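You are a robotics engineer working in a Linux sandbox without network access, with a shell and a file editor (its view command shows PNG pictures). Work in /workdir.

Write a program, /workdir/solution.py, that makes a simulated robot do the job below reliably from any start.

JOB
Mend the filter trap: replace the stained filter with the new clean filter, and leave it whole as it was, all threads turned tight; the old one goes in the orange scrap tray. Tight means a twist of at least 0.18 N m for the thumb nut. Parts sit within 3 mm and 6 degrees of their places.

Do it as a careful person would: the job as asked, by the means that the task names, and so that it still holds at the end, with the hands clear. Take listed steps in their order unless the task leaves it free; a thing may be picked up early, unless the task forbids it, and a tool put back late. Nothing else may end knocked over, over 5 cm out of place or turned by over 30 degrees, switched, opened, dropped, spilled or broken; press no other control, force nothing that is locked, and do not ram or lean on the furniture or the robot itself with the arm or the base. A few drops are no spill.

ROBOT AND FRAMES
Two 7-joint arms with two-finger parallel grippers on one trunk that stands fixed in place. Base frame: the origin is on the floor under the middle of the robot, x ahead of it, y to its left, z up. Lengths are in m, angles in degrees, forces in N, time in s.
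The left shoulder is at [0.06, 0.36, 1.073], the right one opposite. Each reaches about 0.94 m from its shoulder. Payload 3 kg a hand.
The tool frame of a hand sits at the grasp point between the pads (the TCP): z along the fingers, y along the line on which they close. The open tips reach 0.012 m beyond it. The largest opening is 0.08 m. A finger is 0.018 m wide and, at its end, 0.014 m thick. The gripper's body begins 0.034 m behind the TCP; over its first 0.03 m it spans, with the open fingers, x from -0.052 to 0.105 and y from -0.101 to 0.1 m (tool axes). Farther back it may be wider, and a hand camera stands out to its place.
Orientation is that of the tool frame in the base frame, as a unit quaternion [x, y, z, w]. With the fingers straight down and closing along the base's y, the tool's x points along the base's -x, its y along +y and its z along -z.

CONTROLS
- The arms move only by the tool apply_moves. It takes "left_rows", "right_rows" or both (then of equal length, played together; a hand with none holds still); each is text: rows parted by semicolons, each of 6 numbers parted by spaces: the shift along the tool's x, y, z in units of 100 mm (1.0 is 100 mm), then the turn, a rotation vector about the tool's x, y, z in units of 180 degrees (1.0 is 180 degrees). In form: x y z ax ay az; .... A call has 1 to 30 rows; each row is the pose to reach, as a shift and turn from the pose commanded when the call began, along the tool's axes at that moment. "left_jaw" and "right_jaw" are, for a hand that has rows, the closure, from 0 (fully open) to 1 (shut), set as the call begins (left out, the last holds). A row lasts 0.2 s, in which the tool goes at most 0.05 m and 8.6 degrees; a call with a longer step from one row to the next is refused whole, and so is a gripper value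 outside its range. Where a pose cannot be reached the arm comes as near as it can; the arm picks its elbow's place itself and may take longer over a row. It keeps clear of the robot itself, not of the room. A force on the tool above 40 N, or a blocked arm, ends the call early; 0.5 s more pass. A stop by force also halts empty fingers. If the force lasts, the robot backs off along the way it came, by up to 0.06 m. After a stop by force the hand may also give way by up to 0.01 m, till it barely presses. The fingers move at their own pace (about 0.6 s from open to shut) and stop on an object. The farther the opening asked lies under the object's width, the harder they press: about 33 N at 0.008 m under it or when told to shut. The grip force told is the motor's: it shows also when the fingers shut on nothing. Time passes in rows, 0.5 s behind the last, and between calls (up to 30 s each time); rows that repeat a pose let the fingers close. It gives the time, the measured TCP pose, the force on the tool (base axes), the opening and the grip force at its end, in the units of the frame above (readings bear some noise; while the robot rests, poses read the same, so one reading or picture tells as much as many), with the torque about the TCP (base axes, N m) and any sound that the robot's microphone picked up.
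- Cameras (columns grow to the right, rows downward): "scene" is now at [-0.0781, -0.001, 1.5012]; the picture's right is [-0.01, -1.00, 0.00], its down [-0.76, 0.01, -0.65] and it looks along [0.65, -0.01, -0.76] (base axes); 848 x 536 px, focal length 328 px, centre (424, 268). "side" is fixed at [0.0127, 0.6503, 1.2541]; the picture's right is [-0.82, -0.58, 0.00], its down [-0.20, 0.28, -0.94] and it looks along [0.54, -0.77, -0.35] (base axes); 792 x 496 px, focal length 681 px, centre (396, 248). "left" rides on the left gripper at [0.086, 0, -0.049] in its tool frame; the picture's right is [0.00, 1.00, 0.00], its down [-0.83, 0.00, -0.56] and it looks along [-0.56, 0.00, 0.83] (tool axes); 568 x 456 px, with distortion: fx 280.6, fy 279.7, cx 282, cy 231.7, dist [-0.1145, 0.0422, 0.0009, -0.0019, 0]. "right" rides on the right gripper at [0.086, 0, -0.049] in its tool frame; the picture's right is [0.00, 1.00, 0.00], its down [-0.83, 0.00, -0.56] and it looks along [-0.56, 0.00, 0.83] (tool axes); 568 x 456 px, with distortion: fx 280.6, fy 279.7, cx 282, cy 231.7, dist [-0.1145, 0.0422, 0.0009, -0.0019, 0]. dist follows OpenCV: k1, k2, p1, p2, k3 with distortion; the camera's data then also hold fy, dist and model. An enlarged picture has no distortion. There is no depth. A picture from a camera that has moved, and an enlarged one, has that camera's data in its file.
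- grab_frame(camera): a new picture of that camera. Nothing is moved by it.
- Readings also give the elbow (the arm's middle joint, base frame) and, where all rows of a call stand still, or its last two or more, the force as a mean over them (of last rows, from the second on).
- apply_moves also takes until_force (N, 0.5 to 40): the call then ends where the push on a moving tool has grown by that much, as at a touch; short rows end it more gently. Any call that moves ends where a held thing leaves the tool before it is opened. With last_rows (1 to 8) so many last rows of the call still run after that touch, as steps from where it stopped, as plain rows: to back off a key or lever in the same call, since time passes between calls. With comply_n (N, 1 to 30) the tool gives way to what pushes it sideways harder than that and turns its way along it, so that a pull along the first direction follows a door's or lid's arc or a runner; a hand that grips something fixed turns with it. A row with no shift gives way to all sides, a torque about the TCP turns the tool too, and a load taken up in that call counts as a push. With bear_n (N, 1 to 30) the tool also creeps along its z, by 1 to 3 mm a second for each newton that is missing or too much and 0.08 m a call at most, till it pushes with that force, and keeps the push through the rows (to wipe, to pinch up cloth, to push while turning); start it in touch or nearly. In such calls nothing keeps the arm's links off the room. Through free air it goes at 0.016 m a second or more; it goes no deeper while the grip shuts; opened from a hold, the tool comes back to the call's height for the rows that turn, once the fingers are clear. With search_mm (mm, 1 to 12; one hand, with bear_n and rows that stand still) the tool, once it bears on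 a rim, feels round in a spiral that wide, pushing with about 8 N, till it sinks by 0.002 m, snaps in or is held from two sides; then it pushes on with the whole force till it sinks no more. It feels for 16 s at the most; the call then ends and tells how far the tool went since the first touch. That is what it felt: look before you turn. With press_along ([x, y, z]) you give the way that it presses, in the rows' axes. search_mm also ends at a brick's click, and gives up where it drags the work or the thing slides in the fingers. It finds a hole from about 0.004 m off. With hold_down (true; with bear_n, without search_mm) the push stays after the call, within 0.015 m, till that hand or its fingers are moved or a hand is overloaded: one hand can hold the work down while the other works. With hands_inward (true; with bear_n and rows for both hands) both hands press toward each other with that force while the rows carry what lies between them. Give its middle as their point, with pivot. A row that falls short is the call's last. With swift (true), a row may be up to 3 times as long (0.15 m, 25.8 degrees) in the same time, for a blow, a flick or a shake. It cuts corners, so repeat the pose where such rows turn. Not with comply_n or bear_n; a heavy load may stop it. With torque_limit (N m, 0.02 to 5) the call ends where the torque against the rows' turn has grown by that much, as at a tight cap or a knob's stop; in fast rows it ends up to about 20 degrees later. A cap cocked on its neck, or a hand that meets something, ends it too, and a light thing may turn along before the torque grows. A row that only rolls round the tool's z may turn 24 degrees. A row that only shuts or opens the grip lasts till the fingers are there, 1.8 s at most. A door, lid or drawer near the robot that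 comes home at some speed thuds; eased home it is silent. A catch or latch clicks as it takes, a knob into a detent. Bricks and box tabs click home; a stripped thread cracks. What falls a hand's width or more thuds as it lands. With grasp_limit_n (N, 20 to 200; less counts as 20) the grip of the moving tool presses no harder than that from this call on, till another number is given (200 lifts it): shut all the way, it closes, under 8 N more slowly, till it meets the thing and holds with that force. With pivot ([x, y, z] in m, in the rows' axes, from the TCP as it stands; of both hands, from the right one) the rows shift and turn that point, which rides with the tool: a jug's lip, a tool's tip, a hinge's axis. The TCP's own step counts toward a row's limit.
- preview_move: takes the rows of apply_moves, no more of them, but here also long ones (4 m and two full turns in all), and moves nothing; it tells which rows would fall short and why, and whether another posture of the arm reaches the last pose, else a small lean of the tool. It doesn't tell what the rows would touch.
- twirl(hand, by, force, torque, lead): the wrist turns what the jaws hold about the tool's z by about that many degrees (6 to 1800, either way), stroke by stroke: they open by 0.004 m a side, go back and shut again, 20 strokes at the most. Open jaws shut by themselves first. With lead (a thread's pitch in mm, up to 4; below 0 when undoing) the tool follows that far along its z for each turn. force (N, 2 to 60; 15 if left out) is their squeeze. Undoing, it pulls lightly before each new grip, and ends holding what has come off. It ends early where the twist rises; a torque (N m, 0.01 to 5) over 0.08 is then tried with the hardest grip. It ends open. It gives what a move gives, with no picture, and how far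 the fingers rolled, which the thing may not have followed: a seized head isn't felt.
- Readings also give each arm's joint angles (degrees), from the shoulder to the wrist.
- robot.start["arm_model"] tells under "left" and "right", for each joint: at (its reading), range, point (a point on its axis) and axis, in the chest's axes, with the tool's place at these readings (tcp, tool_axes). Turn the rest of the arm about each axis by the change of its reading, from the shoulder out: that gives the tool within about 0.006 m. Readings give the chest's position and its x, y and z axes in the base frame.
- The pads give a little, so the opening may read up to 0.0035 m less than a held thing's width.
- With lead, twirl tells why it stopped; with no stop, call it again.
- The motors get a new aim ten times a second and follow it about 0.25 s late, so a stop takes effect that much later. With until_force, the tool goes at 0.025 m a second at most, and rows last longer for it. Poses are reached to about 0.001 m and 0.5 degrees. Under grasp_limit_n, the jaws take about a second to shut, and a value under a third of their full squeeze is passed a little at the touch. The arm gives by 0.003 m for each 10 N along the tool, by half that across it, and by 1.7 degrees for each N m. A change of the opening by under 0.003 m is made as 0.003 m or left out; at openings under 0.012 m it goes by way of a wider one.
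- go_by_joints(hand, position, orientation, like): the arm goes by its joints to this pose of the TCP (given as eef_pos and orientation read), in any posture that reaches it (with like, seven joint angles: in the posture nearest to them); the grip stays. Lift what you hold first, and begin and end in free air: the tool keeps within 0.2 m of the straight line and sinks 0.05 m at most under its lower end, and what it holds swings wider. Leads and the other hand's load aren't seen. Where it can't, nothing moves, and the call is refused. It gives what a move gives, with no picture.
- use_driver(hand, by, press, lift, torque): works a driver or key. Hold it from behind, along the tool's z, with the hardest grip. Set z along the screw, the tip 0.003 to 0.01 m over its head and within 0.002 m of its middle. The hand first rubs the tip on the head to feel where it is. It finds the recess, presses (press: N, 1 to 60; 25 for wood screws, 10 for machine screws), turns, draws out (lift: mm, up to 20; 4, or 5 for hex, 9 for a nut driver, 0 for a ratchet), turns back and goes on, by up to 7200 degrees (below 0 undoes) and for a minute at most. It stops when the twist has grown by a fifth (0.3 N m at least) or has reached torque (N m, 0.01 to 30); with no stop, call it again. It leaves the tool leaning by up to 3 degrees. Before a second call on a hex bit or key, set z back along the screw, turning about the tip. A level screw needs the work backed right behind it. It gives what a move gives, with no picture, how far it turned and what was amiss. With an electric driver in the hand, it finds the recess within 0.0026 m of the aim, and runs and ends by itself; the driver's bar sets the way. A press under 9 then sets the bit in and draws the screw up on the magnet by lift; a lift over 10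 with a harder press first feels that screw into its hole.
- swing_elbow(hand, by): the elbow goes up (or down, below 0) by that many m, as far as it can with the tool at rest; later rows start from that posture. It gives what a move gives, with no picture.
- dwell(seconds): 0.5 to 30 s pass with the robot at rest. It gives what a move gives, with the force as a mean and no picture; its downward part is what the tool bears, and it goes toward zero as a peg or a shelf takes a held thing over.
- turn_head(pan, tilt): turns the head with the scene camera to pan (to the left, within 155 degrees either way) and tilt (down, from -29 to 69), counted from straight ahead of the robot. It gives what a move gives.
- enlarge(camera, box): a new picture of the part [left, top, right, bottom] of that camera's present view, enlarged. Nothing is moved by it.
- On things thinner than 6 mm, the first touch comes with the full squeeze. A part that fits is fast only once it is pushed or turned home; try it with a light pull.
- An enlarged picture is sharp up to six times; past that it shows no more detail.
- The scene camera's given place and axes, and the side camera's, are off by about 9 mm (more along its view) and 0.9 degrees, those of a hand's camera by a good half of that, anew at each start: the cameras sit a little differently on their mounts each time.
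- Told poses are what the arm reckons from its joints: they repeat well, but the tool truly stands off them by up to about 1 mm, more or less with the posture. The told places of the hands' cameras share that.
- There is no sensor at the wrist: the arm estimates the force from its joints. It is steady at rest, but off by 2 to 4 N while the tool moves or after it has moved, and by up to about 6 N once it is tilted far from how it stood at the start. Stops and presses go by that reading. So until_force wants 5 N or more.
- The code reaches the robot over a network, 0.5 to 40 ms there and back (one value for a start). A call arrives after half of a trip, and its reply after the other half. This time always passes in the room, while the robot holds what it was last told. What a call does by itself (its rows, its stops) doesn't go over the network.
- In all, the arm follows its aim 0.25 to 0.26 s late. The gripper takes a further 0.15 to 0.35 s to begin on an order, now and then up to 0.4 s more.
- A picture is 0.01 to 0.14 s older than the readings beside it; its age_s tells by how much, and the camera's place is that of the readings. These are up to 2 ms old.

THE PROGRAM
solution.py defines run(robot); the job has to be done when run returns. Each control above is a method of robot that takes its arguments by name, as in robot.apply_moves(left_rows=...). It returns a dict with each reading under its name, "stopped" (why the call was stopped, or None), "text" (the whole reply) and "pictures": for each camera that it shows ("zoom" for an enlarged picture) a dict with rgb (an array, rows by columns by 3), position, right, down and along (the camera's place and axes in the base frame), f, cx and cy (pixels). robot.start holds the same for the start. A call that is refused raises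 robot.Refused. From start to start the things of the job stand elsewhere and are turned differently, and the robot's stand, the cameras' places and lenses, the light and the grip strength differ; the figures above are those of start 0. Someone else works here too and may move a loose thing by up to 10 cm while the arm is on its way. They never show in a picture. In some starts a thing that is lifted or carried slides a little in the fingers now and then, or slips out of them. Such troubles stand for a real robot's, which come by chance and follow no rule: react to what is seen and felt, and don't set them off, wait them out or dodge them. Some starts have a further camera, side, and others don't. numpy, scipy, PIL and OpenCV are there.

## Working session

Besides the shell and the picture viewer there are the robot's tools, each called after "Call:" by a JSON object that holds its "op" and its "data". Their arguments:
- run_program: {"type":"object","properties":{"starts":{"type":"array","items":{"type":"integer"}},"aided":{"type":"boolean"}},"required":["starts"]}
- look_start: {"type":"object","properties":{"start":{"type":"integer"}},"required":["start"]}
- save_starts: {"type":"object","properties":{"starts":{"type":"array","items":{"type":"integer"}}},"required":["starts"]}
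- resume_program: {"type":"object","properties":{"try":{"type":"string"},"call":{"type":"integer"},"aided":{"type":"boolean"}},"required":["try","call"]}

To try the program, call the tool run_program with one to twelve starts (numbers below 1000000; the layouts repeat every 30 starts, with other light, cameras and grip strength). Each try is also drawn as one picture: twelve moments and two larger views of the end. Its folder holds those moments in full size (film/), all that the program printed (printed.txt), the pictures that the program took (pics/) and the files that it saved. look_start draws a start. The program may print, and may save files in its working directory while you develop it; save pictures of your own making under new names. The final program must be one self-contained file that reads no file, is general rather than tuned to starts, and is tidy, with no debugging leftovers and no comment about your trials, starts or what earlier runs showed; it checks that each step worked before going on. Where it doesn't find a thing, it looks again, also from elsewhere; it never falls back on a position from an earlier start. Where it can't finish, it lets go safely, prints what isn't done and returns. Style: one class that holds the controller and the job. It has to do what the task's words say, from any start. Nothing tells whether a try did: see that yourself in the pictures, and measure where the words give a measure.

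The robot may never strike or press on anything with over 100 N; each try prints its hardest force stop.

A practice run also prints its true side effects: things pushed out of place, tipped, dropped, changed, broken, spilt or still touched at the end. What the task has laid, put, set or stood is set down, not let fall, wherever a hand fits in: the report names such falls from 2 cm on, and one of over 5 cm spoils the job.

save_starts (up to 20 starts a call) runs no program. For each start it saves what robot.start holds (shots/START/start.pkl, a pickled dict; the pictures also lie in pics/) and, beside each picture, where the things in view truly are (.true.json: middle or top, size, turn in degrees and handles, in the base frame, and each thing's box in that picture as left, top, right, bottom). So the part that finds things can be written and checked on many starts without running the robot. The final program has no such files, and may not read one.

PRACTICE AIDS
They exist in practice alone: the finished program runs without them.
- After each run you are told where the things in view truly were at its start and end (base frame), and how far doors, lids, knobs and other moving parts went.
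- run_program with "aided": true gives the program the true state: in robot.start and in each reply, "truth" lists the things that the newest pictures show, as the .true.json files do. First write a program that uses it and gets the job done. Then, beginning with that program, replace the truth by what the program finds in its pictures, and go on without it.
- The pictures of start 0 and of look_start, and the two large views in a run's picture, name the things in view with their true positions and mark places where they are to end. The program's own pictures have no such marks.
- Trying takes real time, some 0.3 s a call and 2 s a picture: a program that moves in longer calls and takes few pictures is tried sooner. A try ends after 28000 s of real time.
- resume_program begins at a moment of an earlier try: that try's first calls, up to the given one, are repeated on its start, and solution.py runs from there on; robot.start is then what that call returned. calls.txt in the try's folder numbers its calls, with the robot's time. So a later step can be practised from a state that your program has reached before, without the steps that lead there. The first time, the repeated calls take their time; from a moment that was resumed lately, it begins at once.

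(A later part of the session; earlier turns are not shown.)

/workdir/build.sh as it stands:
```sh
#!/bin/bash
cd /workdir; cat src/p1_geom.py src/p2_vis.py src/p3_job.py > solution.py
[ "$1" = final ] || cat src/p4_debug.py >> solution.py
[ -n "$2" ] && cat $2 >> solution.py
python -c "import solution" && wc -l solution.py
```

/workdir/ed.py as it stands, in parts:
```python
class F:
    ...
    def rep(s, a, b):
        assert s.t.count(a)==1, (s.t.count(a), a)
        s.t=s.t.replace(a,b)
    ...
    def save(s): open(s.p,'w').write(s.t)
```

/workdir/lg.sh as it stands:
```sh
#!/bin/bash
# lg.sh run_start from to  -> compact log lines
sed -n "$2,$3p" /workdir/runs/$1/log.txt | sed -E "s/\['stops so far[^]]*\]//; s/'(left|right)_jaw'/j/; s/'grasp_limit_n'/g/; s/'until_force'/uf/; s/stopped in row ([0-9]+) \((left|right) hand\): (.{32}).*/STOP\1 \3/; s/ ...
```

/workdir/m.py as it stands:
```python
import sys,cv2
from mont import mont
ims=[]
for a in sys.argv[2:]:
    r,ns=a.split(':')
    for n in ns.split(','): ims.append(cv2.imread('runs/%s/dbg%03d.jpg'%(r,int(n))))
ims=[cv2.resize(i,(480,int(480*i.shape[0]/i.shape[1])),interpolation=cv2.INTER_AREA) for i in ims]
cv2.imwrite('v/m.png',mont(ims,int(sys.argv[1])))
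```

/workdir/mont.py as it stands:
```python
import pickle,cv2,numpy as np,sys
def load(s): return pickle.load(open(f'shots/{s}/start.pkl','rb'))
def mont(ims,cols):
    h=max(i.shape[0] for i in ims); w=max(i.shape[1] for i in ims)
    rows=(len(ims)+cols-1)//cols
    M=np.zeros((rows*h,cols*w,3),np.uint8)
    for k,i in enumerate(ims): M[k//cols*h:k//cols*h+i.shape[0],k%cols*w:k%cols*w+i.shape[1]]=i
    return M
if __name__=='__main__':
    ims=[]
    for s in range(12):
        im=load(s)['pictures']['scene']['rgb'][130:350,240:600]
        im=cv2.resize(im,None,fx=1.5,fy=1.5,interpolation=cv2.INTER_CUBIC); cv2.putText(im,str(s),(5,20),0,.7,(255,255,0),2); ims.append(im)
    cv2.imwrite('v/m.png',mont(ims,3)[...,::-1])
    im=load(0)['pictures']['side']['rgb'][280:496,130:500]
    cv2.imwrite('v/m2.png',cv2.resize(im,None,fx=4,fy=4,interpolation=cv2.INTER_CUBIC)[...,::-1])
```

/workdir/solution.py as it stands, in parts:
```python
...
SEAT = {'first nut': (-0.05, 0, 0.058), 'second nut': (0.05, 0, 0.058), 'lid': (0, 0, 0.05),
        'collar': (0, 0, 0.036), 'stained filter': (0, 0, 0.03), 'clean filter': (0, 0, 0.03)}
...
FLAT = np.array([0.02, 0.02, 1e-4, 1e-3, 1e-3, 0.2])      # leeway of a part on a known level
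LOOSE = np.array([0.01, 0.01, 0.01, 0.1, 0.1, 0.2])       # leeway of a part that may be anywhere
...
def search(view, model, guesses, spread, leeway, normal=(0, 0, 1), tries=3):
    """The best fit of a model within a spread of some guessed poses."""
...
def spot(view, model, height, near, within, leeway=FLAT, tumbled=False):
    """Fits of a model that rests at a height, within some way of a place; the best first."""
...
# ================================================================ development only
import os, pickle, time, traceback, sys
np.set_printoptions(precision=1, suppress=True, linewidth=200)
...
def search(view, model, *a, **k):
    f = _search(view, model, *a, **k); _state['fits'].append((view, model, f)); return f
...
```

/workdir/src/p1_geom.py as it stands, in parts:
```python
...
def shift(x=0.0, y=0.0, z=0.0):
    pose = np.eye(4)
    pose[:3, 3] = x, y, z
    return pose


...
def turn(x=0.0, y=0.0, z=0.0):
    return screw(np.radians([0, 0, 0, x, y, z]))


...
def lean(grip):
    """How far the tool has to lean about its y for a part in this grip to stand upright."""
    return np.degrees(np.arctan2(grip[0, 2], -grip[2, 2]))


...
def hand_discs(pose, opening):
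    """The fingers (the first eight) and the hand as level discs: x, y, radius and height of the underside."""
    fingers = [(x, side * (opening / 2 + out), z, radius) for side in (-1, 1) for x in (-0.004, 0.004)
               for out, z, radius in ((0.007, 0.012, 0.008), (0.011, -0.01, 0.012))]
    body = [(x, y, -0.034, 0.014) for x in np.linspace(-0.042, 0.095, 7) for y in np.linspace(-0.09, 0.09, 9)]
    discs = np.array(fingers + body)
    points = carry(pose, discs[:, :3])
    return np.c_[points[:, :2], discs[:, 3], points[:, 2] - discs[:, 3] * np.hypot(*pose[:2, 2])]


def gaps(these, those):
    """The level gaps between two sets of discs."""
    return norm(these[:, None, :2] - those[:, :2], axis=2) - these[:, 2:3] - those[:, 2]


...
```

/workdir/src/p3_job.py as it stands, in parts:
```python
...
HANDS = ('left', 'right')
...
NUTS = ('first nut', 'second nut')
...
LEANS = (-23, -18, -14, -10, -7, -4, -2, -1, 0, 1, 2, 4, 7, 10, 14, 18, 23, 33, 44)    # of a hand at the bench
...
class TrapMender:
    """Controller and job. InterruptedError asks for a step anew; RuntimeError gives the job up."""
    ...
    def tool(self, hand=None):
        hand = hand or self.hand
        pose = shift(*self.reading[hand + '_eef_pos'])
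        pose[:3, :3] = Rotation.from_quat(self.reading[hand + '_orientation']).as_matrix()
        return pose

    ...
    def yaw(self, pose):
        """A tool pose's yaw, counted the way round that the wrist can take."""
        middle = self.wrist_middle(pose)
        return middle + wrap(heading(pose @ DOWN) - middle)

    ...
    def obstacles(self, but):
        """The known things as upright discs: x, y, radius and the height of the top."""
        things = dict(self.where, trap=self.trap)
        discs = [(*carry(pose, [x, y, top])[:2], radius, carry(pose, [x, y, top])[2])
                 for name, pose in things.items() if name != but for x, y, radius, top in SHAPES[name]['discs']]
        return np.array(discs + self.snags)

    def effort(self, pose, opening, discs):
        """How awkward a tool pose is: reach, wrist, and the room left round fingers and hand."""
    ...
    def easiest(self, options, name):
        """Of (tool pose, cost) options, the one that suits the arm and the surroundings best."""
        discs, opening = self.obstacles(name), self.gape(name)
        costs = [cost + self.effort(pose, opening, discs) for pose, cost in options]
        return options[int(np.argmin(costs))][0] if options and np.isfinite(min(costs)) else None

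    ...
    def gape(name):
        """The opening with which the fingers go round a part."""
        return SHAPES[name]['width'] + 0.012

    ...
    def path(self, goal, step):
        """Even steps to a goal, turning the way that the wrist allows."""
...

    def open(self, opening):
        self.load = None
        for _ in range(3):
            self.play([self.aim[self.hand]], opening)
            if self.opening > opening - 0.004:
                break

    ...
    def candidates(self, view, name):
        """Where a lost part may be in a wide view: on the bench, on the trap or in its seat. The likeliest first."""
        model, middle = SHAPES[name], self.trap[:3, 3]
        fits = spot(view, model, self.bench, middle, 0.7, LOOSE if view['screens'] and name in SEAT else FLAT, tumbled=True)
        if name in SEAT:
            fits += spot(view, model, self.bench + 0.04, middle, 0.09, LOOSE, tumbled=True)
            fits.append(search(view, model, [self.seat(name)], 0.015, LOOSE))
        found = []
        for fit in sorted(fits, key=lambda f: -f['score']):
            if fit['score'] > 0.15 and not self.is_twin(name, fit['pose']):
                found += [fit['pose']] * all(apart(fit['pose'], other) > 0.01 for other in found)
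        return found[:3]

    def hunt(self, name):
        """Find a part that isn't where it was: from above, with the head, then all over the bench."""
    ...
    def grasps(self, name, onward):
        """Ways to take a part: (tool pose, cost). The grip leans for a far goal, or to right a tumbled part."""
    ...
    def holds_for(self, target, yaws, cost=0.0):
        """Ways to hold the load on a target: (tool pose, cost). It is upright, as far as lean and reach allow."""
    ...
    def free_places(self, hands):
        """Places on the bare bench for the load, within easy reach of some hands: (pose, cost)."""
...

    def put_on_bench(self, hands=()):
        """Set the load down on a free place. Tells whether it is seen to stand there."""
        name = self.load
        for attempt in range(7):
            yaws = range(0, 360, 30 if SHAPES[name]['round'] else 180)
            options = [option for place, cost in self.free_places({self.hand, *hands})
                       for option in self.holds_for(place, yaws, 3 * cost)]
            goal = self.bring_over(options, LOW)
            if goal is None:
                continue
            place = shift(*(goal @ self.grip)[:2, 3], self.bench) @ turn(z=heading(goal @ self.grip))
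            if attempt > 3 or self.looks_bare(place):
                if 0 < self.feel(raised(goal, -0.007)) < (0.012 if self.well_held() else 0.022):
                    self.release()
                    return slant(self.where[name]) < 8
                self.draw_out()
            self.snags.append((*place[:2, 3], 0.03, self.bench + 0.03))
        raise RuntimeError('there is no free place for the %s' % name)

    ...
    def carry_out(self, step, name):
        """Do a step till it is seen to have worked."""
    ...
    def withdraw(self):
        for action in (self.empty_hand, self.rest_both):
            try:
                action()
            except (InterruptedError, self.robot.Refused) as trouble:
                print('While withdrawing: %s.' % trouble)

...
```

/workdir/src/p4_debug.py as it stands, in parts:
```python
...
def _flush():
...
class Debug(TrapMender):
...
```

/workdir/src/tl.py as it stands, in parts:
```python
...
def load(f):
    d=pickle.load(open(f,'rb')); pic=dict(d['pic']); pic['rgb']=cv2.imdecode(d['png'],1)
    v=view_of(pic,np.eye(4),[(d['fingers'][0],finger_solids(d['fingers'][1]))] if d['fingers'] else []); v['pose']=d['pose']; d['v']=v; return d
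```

```bash
cd /workdir && f=runs/018_start79/log.txt; n=$(grep -n INJECT $f | tail -1 | cut -d: -f1); tail -n +$n $f | grep -E "INJECT|SEE|GRIP|TAKE|HUNT|RECOVER|look|SOUND" | sed -E 's/  +/ /g' | cut -c1-200 | head -90
```

```text
INJECT first nut at [-68.1 6.6 107. ]
 SOUND heard: thud
RECOVER first nut call 299
HUNT first nut
 look 66 hunt 
 look 67 examine 
 SEE hunt first nut at [606.7 107.6 772. ] slant 89.5 yaw 97.5 ERR [0.7 0.6 0. ] tilt 90 yaw 75.0 score 0.89 4.2s
 look 68 examine 
 SEE inspect first nut at [606.5 107.5 771.7] slant 89.5 yaw 6.2 ERR [ 0.5 0.5 -0.3] tilt 90 yaw 75.0 score 0.93 0.5s
 TAKE first nut yaw -5 lean -18 held -108 effort 3.43
 look 69 examine first nut
 SEE check_grip first nut at [606.2 108.5 787.2] slant 89.7 yaw 7.4 ERR [ 0.2 0.5 -0.8] tilt 90 yaw 77.0 score 0.83 0.8s
 GRIP first nut True [-2.2 0.3 6.5] lean -107.8 side -8.7
 look 70 examine first nut
 SEE check_grip first nut at [570.1 200.3 817.6] slant 85.2 yaw 0.1 ERR [ 0.1 1.3 -0.4] tilt 85 yaw 67.0 score 0.75 0.6s
 GRIP first nut True [-2.3 0.2 6.3] lean -107.9 side -8.8
 look 71 looks_bare first nut
 look 72 examine 
 SEE inspect first nut at [570.9 199.6 771.9] slant 89.4 yaw 1.3 ERR [ 0.9 0.6 -0.1] tilt 90 yaw 70.0 score 0.91 0.6s
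 look 73 examine 
 SEE inspect first nut at [571.2 199.4 772.7] slant 89.7 yaw 1.2 ERR [1.2 0.4 0.7] tilt 90 yaw 70.0 score 0.84 0.6s
 TAKE first nut yaw -20 lean 33 held -57 effort 0.34
 look 74 examine 
 SEE inspect first nut at [570.8 199.6 771.9] slant 89.8 yaw 1.2 ERR [ 0.8 0.6 -0.1] tilt 90 yaw 70.0 score 0.90 0.6s
 TAKE first nut yaw -20 lean -7 held -97 effort 0.09
 look 75 examine first nut
 SEE check_grip first nut at [571.5 201.2 786.7] slant 89.8 yaw 1.4 ERR [ 0.5 1.2 -0.3] tilt 90 yaw 70.0 score 0.86 0.6s
 GRIP first nut True [-3.7 1. 6.6] lean -96.7 side 0.1
 look 76 examine first nut
 SEE check_grip first nut at [569.5 200.1 817.7] slant 73.4 yaw 0.0 ERR [ 0.5 1.1 -0.3] tilt 74 yaw 62.0 score 0.80 0.7s
 GRIP first nut True [-3.5 1. 6.3] lean -96.4 side 0.1
 look 77 looks_bare first nut
 look 78 examine 
 SEE inspect first nut at [573.5 198.6 771.9] slant 89.4 yaw -0.4 ERR [ 0.5 0.6 -0.1] tilt 90 yaw 68.0 score 0.91 0.6s
 look 79 examine 
 SEE inspect first nut at [573.8 198.7 772.8] slant 89.6 yaw -0.4 ERR [0.8 0.7 0.8] tilt 90 yaw 68.0 score 0.84 0.5s
 TAKE first nut yaw -22 lean 33 held -57 effort 0.96
 look 80 examine 
 SEE inspect first nut at [573.5 198.7 771.8] slant 89.7 yaw -0.4 ERR [ 0.5 0.7 -0.2] tilt 90 yaw 68.0 score 0.92 0.6s
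 TAKE first nut yaw -22 lean -7 held -97 effort 0.09
 look 81 examine first nut
 SEE check_grip first nut at [573.9 200. 786.3] slant 89.8 yaw -0.3 ERR [ 0.9 1. -0.7] tilt 90 yaw 68.0 score 0.89 0.6s
 GRIP first nut True [-3.4 0.9 6.5] lean -96.7 side 0.1
 look 82 examine first nut
 SEE check_grip first nut at [569.6 200.1 817.8] slant 73.3 yaw 0.2 ERR [-0.4 1.1 -0.2] tilt 74 yaw 62.0 score 0.84 0.7s
 GRIP first nut True [-3.1 1. 6.4] lean -96.3 side 0.0
 look 83 looks_bare first nut
 look 84 examine 
 SEE inspect first nut at [573.4 198.9 771.7] slant 89.4 yaw -0.3 ERR [ 0.4 0.9 -0.3] tilt 90 yaw 69.0 score 0.85 0.6s
 look 85 examine 
 SEE inspect first nut at [573.6 198.7 773.1] slant 89.6 yaw -0.2 ERR [0.6 0.7 1.1] tilt 90 yaw 69.0 score 0.85 0.6s
 TAKE first nut yaw -21 lean 33 held -57 effort 0.78
 look 86 examine 
 SEE inspect first nut at [573.3 199. 771.8] slant 89.7 yaw -0.2 ERR [ 0.3 1. -0.2] tilt 90 yaw 69.0 score 0.95 0.6s
 TAKE first nut yaw -21 lean -7 held -97 effort 0.09
 look 87 examine first nut
 SEE check_grip first nut at [573.6 200.6 786.5] slant 89.7 yaw -0.0 ERR [ 0.6 0.6 -0.5] tilt 90 yaw 69.0 score 0.88 0.7s
 GRIP first nut True [-3.6 1. 6.4] lean -96.6 side 0.1
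 look 88 examine first nut
 SEE check_grip first nut at [569.4 199.9 817.1] slant 73.5 yaw 0.1 ERR [0.4 0.9 0.1] tilt 74 yaw 62.0 score 0.82 0.6s
 GRIP first nut True [-3.1 0.9 6.4] lean -96.5 side 0.0
 look 89 looks_bare first nut
 look 90 examine 
 SEE inspect first nut at [574.1 198.8 771.8] slant 89.5 yaw -0.1 ERR [ 0.1 0.8 -0.2] tilt 90 yaw 69.0 score 0.87 2.2s
 look 91 examine 
 SEE inspect first nut at [574.3 198.9 773. ] slant 89.6 yaw 0.1 ERR [0.3 0.9 1. ] tilt 90 yaw 69.0 score 0.89 0.6s
 TAKE first nut yaw -21 lean 33 held -57 effort 0.86
 look 92 examine 
 SEE inspect first nut at [574. 198.8 771.8] slant 89.7 yaw 0.1 ERR [-0. 0.8 -0.2] tilt 90 yaw 69.0 score 0.95 0.6s
 TAKE first nut yaw -21 lean -7 held -97 effort 0.09
 look 93 examine first nut
 SEE check_grip first nut at [574.8 199.9 786.9] slant 89.8 yaw 0.2 ERR [ 0.8 0.9 -0.1] tilt 90 yaw 69.0 score 0.84 0.6s
 GRIP first nut True [-3.9 0.8 5.9] lean -96.8 side 0.1
 look 94 examine first nut
 SEE check_grip first nut at [569.4 201. 817.3] slant 73.5 yaw 0.4 ERR [ 0.4 1. -0.7] tilt 74 yaw 62.0 score 0.81 0.5s
 GRIP first nut True [-3.4 1.1 5.9] lean -96.6 side 0.4
 look 95 looks_bare first nut
 look 96 examine 
 SEE inspect first nut at [573.6 198.6 771.7] slant 89.5 yaw -0.2 ERR [ 0.6 0.6 -0.3] tilt 90 yaw 69.0 score 0.88 2.1s
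```

```bash
cd /workdir && f=runs/018_start79/log.txt; n=$(grep -n "look 73 " $f | cut -d: -f1); ./lg.sh 018_start79 $n $((n+32)) 210; python m.py 3 018_start79:72,73,74,75,76,78
```

```text
 look 73 examine 
 SEE inspect first nut at [571.2 199.4 772.7] slant 89.7 yaw 1.2 ERR [1.2 0.4 0.7] tilt 90 yaw 70.0 score 0.84 0.6s
 TAKE first nut yaw -20 lean 33 held -57 effort 0.34
 #328 t514.7 glide l 2 {j: 0.54} [599.1 189.7 851.4] yaw-20 F [-0.3, -0.4, 0.4] Tz 0.08 op 0.0372 0.0 
 #329 t519.2 feel l 26 {uf: 9} [581.8 195.8 802.8] yaw-20 F [-2.4, -0.9, 0.9] Tz -0.08 op 0.0372 0.0 STOP20 the force on the tool changed by
 #330 t520.4 feel l 9 {uf: 9} [581.3 195.8 802.1] yaw-20 F [-3.1, 0.0, 1.8] Tz -0.06 op 0.0372 0.0 STOP3 the force on the tool changed by
 #331 t521.1 open l 1 {j: 0.54} [581.3 195.8 802.2] yaw-20 F [-2.5, -0.4, -0.3] Tz -0.07 op 0.0372 0.1 
 #332 t522.6 glide l 5 {} [609.2 185. 847.5] yaw-20 F [-1.3, -0.1, 0.7] Tz -0.21 op 0.0372 0.0 
 #333 t523.8 glide l 3 {} [610.3 185.4 879.9] yaw-20 F [1.1, 1.1, -0.6] Tz -0.07 op 0.0372 0.0 
 #334 t525.7 glide l 7 {j: 0.54} [568. 200. 879.7] yaw-20 F [-1.0, -0.7, 1.7] Tz -0.04 op 0.0372 0.1 
 #335 t527.0 glide l 4 {j: 0.54} [567.4 200.3 839. ] yaw-20 F [-0.2, 1.2, -1.6] Tz 0.07 op 0.0372 0.0 
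 look 74 examine 
 SEE inspect first nut at [570.8 199.6 771.9] slant 89.8 yaw 1.2 ERR [ 0.8 0.6 -0.1] tilt 90 yaw 70.0 score 0.90 0.6s
 TAKE first nut yaw -20 lean -7 held -97 effort 0.09
 #337 t528.1 glide l 2 {j: 0.54} [567.4 200.3 839. ] yaw-20 F [-0.1, 1.4, -1.8] Tz 0.07 op 0.0372 0.1 
 #338 t532.8 feel l 21 {uf: 9} [573.2 198.8 778. ] yaw-20 F [-0.4, -2.5, 0.3] Tz 0.14 op 0.0372 0.0 
 #339 t533.9 shut l 1 {g: 200, j: 1.0} [573.3 198.9 777.9] yaw-20 F [-0.3, -2.8, 0.3] Tz 0.15 op 0.0235 37.8 
 #340 t535.7 feel l 6 {uf: 15} [573.6 199.4 792.8] yaw-20 F [-1.5, -3.6, -0.5] Tz -0.03 op 0.0235 37.0 
 look 75 examine first nut
 SEE check_grip first nut at [571.5 201.2 786.7] slant 89.8 yaw 1.4 ERR [ 0.5 1.2 -0.3] tilt 90 yaw 70.0 score 0.86 0.6s
 GRIP first nut True [-3.7 1. 6.6] lean -96.7 side 0.1
 #342 t538.0 glide l 8 {} [570.5 198.8 871. ] yaw-22 F [2.1, -0.9, 0.4] Tz 0.1 op 0.0235 36.7 
 #343 t539.5 glide l 5 {} [570.1 198.8 824.1] yaw-22 F [-0.1, -0.8, 0.5] Tz 0.09 op 0.0235 37.1 
 look 76 examine first nut
 SEE check_grip first nut at [569.5 200.1 817.7] slant 73.4 yaw 0.0 ERR [ 0.5 1.1 -0.3] tilt 74 yaw 62.0 score 0.80 0.7s
 GRIP first nut True [-3.5 1. 6.3] lean -96.4 side 0.1
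 #345 t540.7 glide l 3 {} [570.3 198.1 814.2] yaw-22 F [0.9, -0.1, 1.8] Tz 0.01 op 0.0235 37.0 
 look 77 looks_bare first nut
 #347 t544.0 feel l 14 {uf: 6} [571. 198.6 778.8] yaw-22 F [0.5, -1.2, 1.6] Tz -0.02 op 0.0235 37.3 STOP14 the force on the tool changed by
 #348 t545.0 feel l 3 {uf: 6} [570.9 198.7 778.8] yaw-22 F [0.9, -1.5, 1.4] Tz 0.05 op 0.0235 36.7 STOP2 the force on the tool changed by
 #349 t546.1 open l 1 {j: 0.54} [570.9 198.7 778.7] yaw-22 F [0.5, -1.5, 0.5] Tz 0.1 op 0.0375 0.0 
 #350 t547.7 glide l 5 {} [550.4 207.2 829.2] yaw-22 F [-0.5, -1.7, 0.6] Tz 0.24 op 0.0375 0.2 
 look 78 examine 
```

View /workdir/v/m.png

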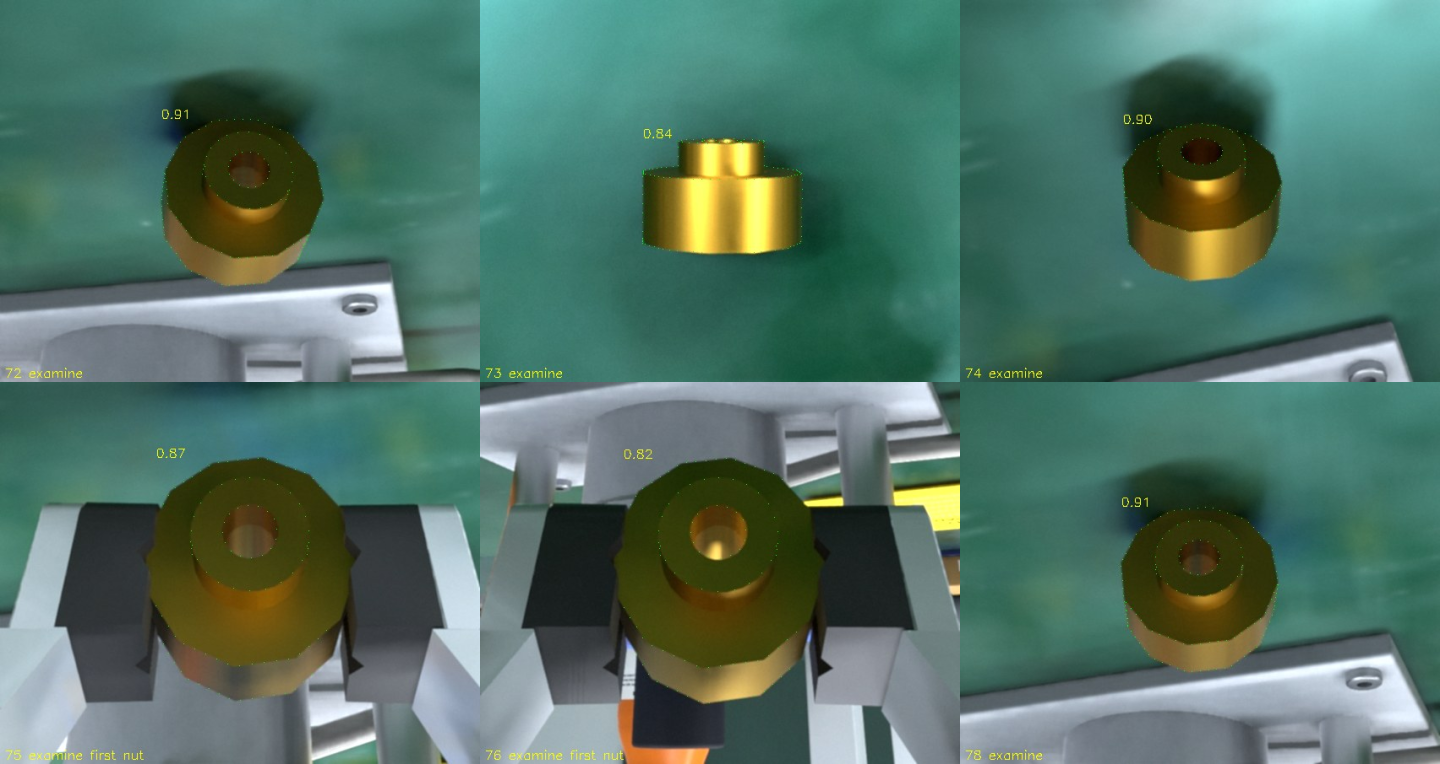

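```bash
cd /workdir && cat ed.py && cat > /tmp/e1.py <<'EOF'
import sys; sys.path.insert(0, '/workdir')
from ed import F
f = F('src/p1_geom.py')
f.rep("""    discs = np.array(fingers + body)
""", """    walls = [(x, y, z, 0.012) for x in (-0.042, 0.095) for y in np.linspace(-0.09, 0.09, 9)
             for z in (-0.054, -0.074, -0.094)]
    discs = np.array(fingers + body + walls)
""")
f.save()
f = F('src/p3_job.py')
f.rep("""    def put_on_bench(self, hands=()):
""", """    def righting_effort(self, pose):
        \"\"\"How awkward the next grasp will be, if a tool pose leaves the load still tumbled.\"\"\"
        leaning = lean(inv(pose))
        if abs(lean(self.grip) - leaning) < 20:
            return 0.0
        again = pose @ turn(y=(LEANS[-2] if lean(self.grip) < 0 else LEANS[0]) - leaning)
        return min(self.effort(again, self.gape(self.load), self.obstacles(self.load)), 10)

    def put_on_bench(self, hands=()):
""")
f.rep("""            options = [option for place, cost in self.free_places({self.hand, *hands})
                       for option in self.holds_for(place, yaws, 3 * cost)]
""", """            options = [(pose, cost + self.righting_effort(pose))
                       for place, drawback in self.free_places({self.hand, *hands})
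                       for pose, cost in self.holds_for(place, yaws, 3 * drawback)]
""")
f.save()
EOF
python /tmp/e1.py && ./build.sh final && ls runs/018_start79/state* && cat > /tmp/t.py <<'EOF'
import sys, pickle; sys.path.insert(0, '/workdir')
import numpy as np
from solution import *
st = pickle.load(open(sorted(__import__('glob').glob('/workdir/runs/018_start79/state*.pkl'))[-1], 'rb'))
m = TrapMender.__new__(TrapMender); m.__dict__.update(st); m.hand = 'left'
v = pickle.load(open('/workdir/runs/018_start79/view074.pkl', 'rb'))
m.where = v['where']; name = 'first nut'
discs = m.obstacles(name)
opts = m.grasps(name, 0)
rows = sorted(((c + m.effort(p, m.gape(name), discs), m.yaw(p), lean(inv(p)), m.effort(p, m.gape(name), discs)) for p, c in opts))
for r in rows[:6]: print(np.round(r, 2))
print([np.round(r, 2) for r in rows if abs(r[1] + 20) < 3 and abs(r[2] - 33) < 1])
# where it stopped
p = [p for p, c in opts if abs(m.yaw(p) + 20) < 3 and abs(lean(inv(p)) - 33) < 1][0]
p = shift(*(np.array([.5813, .1958, .8021]) - p[:3, 3])) @ p
mine = hand_discs(p, 0.037); print('gap at stop', np.maximum(gaps(mine, discs), mine[:, 3:] - discs[:, 3]).min())
v = pickle.load(open('/workdir/runs/018_start79/view076.pkl', 'rb'))
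m.where = v['where']; m.load = name; m.grip = v['grip']; m.reading = {'left_opening': 0.0235}
import time; t = time.time()
options = [(pose, cost + m.righting_effort(pose)) for place, d in m.free_places({'left'}) for pose, cost in m.holds_for(place, range(0, 360, 30), 3 * d)]
g = m.easiest(options, name); print(g[:3, 3], m.yaw(g), lean(inv(g)), m.righting_effort(g), time.time() - t)
EOF
python /tmp/t.py
```

```text
class F:
    def __init__(s, p): s.p=p; s.t=open(p).read()
    def rep(s, a, b):
        assert s.t.count(a)==1, (s.t.count(a), a)
        s.t=s.t.replace(a,b)
    def between(s, a, b, new):
        assert s.t.count(a)==1,(a,s.t.count(a))
        i=s.t.index(a); j=s.t.index(b,i); s.t=s.t[:i]+new+s.t[j:]
    def save(s): open(s.p,'w').write(s.t)
1458 solution.py
runs/018_start79/state0039.pkl
runs/018_start79/state0092.pkl
runs/018_start79/state0145.pkl
runs/018_start79/state0163.pkl
runs/018_start79/state0182.pkl
runs/018_start79/state0202.pkl
runs/018_start79/state0253.pkl
runs/018_start79/state0270.pkl
runs/018_start79/state0287.pkl
[  7.81 -20.11  14.     0.15]
[  7.82 -20.11  18.     0.4 ]
[  7.94 -20.11  10.     0.04]
[  8.   -20.11  23.     0.88]
[  8.11 -20.11   7.     0.03]
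[ 8.280e+00 -2.011e+01  4.000e+00  2.000e-02]
[array([ 66.05, -20.11,  33.  ,  59.53])]
gap at stop -0.003005036707833208
[0.54093341 0.18909237 0.7794306 ] 8.369247910209083 -23.000000000000007 0.1317212959558446 0.27565550804138184
```

```bash
cd /workdir && cat x_torque.py; grep -nE "^ *(29[5-9]|30[0-2])\b" runs/018_start79/calls.txt | cut -c1-150; grep -n -A8 "RECOVER first nut" runs/018_start79/log.txt | cut -c1-150
```

```text
def resume(robot, run_dir, state):
    me = Debug.__new__(Debug); me.__dict__.update(pickle.load(open('/workdir/runs/%s/state%04d.pkl' % (run_dir, state), 'rb')))
    me.robot = robot; me.reading = robot.start
    for h in HANDS:
        if h not in robot.start['pictures']: robot.start['pictures'][h] = robot.grab_frame(camera=h)['pictures'][h]
    me.aim = {h: me.tool(h) for h in HANDS}; me.ncall = 0
    return me

def run(robot):
    me = resume(robot, '014_start56', 338)
    name = 'second nut'; me.hand = 'left'; me.where[name] = me.seat(name); me.resting['left'] = False
    def yaw():
        p = me.inspect(name, me.seat(name), 0.004)
        t = min([t for t in me.truth if t['name'] == 'thumb nut'], key=lambda t: norm(np.array(t['centre'][:2]) - me.seat(name)[:2, 3]))
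        return '%.1f/%d' % ((heading(p) % 30) if p is not None else -1, t['yaw'])
    for rep in range(3):
        me.roll_back(0 + 11 * rep); me.move(me.over_stud(name, 0 + 11 * rep)); out = ['tight ' + yaw()]
        me.shut(name); me.roll(-40); me.open(0.037); out.append('loose ' + yaw())
        for tq in (0.1, 0.14, 0.18, 0.22, 0.26, 0.3, 0.35, 0.42):
            r = me.call('twirl', hand='left', by=60, force=30, torque=tq, lead=1); me.aim['left'] = me.tool(); me.open(0.037)
            out.append('%.2f:%s%d %s' % (tq, 'T' if 'torque asked' in r['text'] else '-', r['fingers rolled'], yaw()))
        print(' | '.join(out))
295:295 465.2 s enlarge
296:296 467.4 s apply_moves
297:297 468.5 s apply_moves
298:298 470.4 s apply_moves
299:299 471.9 s apply_moves
300:300 473.3 s apply_moves
301:301 474.6 s apply_moves
302:302 475.7 s apply_moves
389:RECOVER first nut call 299
390-   #300 t473.3 shut l 1 {'grasp_limit_n': 200, 'left_jaw': 1.0} [612.6 158.7 878.2] yaw16 F [-1.3, -2.2, -1.4] Tz -0.03 op 0.0 28.2  
391-   #301 t474.6 shut l 4 {} [612.6 158.7 878.2] yaw16 F [-1.5, -2.0, -1.4] Tz -0.01 op 0.0 28.4  
392-   #302 t475.7 open l 1 {'left_jaw': 0.54} [612.6 158.7 878.2] yaw16 F [-1.6, -2.1, -1.4] Tz -0.01 op 0.037 0.1  
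393-HUNT first nut
394-   #303 t478.0 glide l 9 {'left_jaw': 0.0} [574.2 167.6 929.6] yaw-20 F [0.2, -0.3, -2.7] Tz -0.05 op 0.08 0.0  
395-  look 66 hunt 
396-  CANDIDATES first nut ['at [612.5 103.  764.6] slant 40.5 yaw 129.1 ERR [ 6.5 -4.  -7.4] tilt 90 yaw 75.0', 'at [596.8 120.  792.7] slant 42.0 ya
397-  look 67 examine 
```

```bash
cd /workdir && cat > x_res.py <<'EOF'

def resume(robot, run_dir, state):
    me = Debug.__new__(Debug); me.__dict__.update(pickle.load(open('/workdir/runs/%s/state%04d.pkl' % (run_dir, state), 'rb')))
    me.robot = robot; me.reading = robot.start
    for h in HANDS:
        if h not in robot.start['pictures']: robot.start['pictures'][h] = robot.grab_frame(camera=h)['pictures'][h]
    me.aim = {h: me.tool(h) for h in HANDS}; me.ncall = 0
    return me

def run(robot):
    me = resume(robot, '018_start79', 287)
    me.hand = 'left'; me.resting['left'] = False; me.where['first nut'] = me.tool()
    me.hunt('first nut')
    for name in NUTS: me.carry_out(me.screw_on, name)
    me.withdraw(); _flush()
EOF
./build.sh dev x_res.py
```

```text
1571 solution.py
```

Call:
{"op": "resume_program", "data": {"try": "018_start79", "call": 302, "aided": true}}

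```text
start 79: the program ran to its end; ended at 803 s after 189 calls; force stops 0; side effects: none; picture: runs/019_start79/film.png
truly, at the start (base frame, m): clean filter middle [0.546, 0.026, 0.769], turned 24.0 degrees; red collar middle [0.67, 0.15, 0.803], turned -90.0 degrees; trap lid middle [0.67, 0.15, 0.825], turned -90.0 degrees; thumb nut middle [0.67, 0.2, 0.826], turned -90.0 degrees; thumb nut middle [0.67, 0.1, 0.826], turned -90.0 degrees; orange scrap tray top [0.684, -0.029, 0.764], turned -154.0 degrees; scrap tray middle [0.684, -0.029, 0.774], turned -154.0 degrees; sponge middle [0.93, -0.04, 0.776]
truly, at the end (base frame, m): clean filter middle [0.67, 0.15, 0.799], turned -179.0 degrees; red collar middle [0.67, 0.149, 0.803], turned -80.0 degrees; trap lid middle [0.671, 0.15, 0.825], turned -90.0 degrees; thumb nut middle [0.67, 0.2, 0.826], turned -98.0 degrees; thumb nut middle [0.67, 0.1, 0.826], turned 119.0 degrees; stained filter middle [0.682, -0.028, 0.773], turned -150.0 degrees; orange scrap tray top [0.684, -0.029, 0.764], turned -154.0 degrees
truly, parts that move: bench scale tare button slides from 0 (shut) to 2 (open) mm: -0 at the start, -0 to -0 on the way, -0 at the end; cleaning spray trigger turns from 0 (shut) to 20 (open) degrees: -0 at the start, -0 to -0 on the way, -0 at the end
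```

```bash
cd /workdir && grep -E "STEP|TAKE|GRIP|HUNT|RECOVER|SOUND" runs/019_start79/log.txt | cut -c1-150; grep -h -E "^RECOVER|^INJECT" runs/018_start{74,82,83,86}/log.txt | cut -c1-100
```

```text
HUNT first nut
STEP screw_on first nut call 3 t 478.1
  TAKE first nut yaw -4 lean -18 held -108 effort 3.36
  GRIP first nut True [-1.9  0.2  6.5] lean -107.6 side -9.0
  GRIP first nut True [-2.1  0.   6.5] lean -107.5 side -8.7
  TAKE first nut yaw -3 lean 33 held -57 effort 0.09
  GRIP first nut True [-6.7  0.9  2.8] lean -57.0 side -0.3
  GRIP first nut True [-6.5  0.9  3.2] lean -56.8 side -0.2
  TAKE first nut yaw -3 lean 28 held -14 effort 0.14
  GRIP first nut True [-2.6  0.5  0.3] lean -13.8 side -0.3
  GRIP first nut True [-2.4  0.9  1. ] lean -13.6 side -0.2
  TAKE first nut yaw -20 lean -0 held 0 effort 0.02
  GRIP first nut True [-0.   0.9  0.2] lean -0.0 side 0.3
  GRIP first nut True [-0.   0.3  0.3] lean 0.0 side 0.3
STEP screw_on second nut call 122 t 680.6
  TAKE second nut yaw -10 lean -0 held 1 effort 0.03
  GRIP second nut True [ 0.6  0.8 -0.2] lean -0.1 side 0.2
  GRIP second nut True [ 0.2 -0.   0.4] lean 0.1 side 0.5
INJECT first nut at [-95.7  62.8  52.2]
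RECOVER first nut call 89
RECOVER lid call 181
INJECT lid at [-118.3  168.9   66.8]
RECOVER lid call 197
INJECT collar at [-26.3  90.9 100.1]
RECOVER collar call 233
INJECT second nut at [-90.2 100.5  52. ]
RECOVER second nut call 147
RECOVER second nut call 163
INJECT clean filter at [-43.3  -9.1  45.8]
RECOVER clean filter call 262
INJECT second nut at [-59.9  83.9  52.9]
RECOVER second nut call 397
RECOVER lid call 161
INJECT clean filter at [-36.1 -61.2  75.3]
RECOVER clean filter call 262
INJECT lid at [-114.1  132.8   51.9]
RECOVER lid call 316
INJECT lid at [-69.5  77.6 106. ]
RECOVER lid call 332
RECOVER lid call 162
RECOVER lid call 300
```

```bash
cd /workdir && cat > /tmp/e2.py <<'EOF'
import sys; sys.path.insert(0, '/workdir')
from ed import F
f = F('src/p3_job.py')
f.rep("""        fits = spot(view, model, self.bench, middle, 0.7, LOOSE if view['screens'] and name in SEAT else FLAT, tumbled=True)
""", """        leeway = LOOSE if view['screens'] and name in SEAT else FLAT
        fits = spot(view, model, self.bench, middle, 0.7, leeway, tumbled=True)
""")
f.save()
EOF
python /tmp/e2.py && ./build.sh final && awk 'length>120{print FILENAME": "FNR}' solution.py; python - <<'EOF'
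import ast, re, collections
src = open('/workdir/solution.py').read(); t = ast.parse(src)
uses = collections.Counter(re.findall(r'\w+', src))
for n in ast.walk(t):
    if isinstance(n, ast.FunctionDef):
        if uses[n.name] < 2: print('unused def', n.name)
        names = collections.Counter(x.id for x in ast.walk(n) if isinstance(x, ast.Name) and isinstance(x.ctx, ast.Load))
        for a in n.args.args:
            if a.arg != 'self' and not names[a.arg]: print('unused arg', n.name, a.arg)
        for x in ast.walk(n):
            if isinstance(x, ast.Name) and isinstance(x.ctx, ast.Store) and x.id != '_' and not names[x.id]: print('unused local', n.name, x.id)
for n in t.body:
    if isinstance(n, ast.Assign):
        for x in ast.walk(n.targets[0]):
            if isinstance(x, ast.Name) and uses[x.id] < 2: print('unused const', x.id)
print([w for w in ('open(', 'pickle', 'truth', 'import os', 'trial', 'debug') if re.search(r'(?<![.\w])' + re.escape(w), src.replace('def open(', ''))])
EOF
sed -n '238,244p;556,566p' solution.py
```

```text
1459 solution.py
unused def run
unused def __init__
[]
    return [prism(oblong(x, 0.009) + [0, side * (opening / 2 + out)], low, high)
            for side in (-1, 1)
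            for x, out, low, high in ((0.011, 0.0075, -0.012, 0.013), (0.015, 0.015, -0.04, -0.006))]


# ---------------------------------------------------------------- pictures

    bench = np.isin(labels, np.setdiff1d(labels[distance < 0.14], [0])).astype(np.uint8)
    bench = cv2.dilate(bench, disc_kernel(0.008))
    familiar = sum(sample(silhouette(view, model, pose), where) for model, pose in known)
    familiar = (cv2.dilate(familiar, disc_kernel(0.015)) > 0) | (distance < 0.085)
    strange = cv2.morphologyEx((inside & ~green & ~familiar).astype(np.uint8), cv2.MORPH_OPEN, disc_kernel(0.005))
    return [cv2.distanceTransform(m, cv2.DIST_L2, 5) * CELL for m in (bench, 1 - strange)]


# ---------------------------------------------------------------- the robot and the job

HANDS = ('left', 'right')
```

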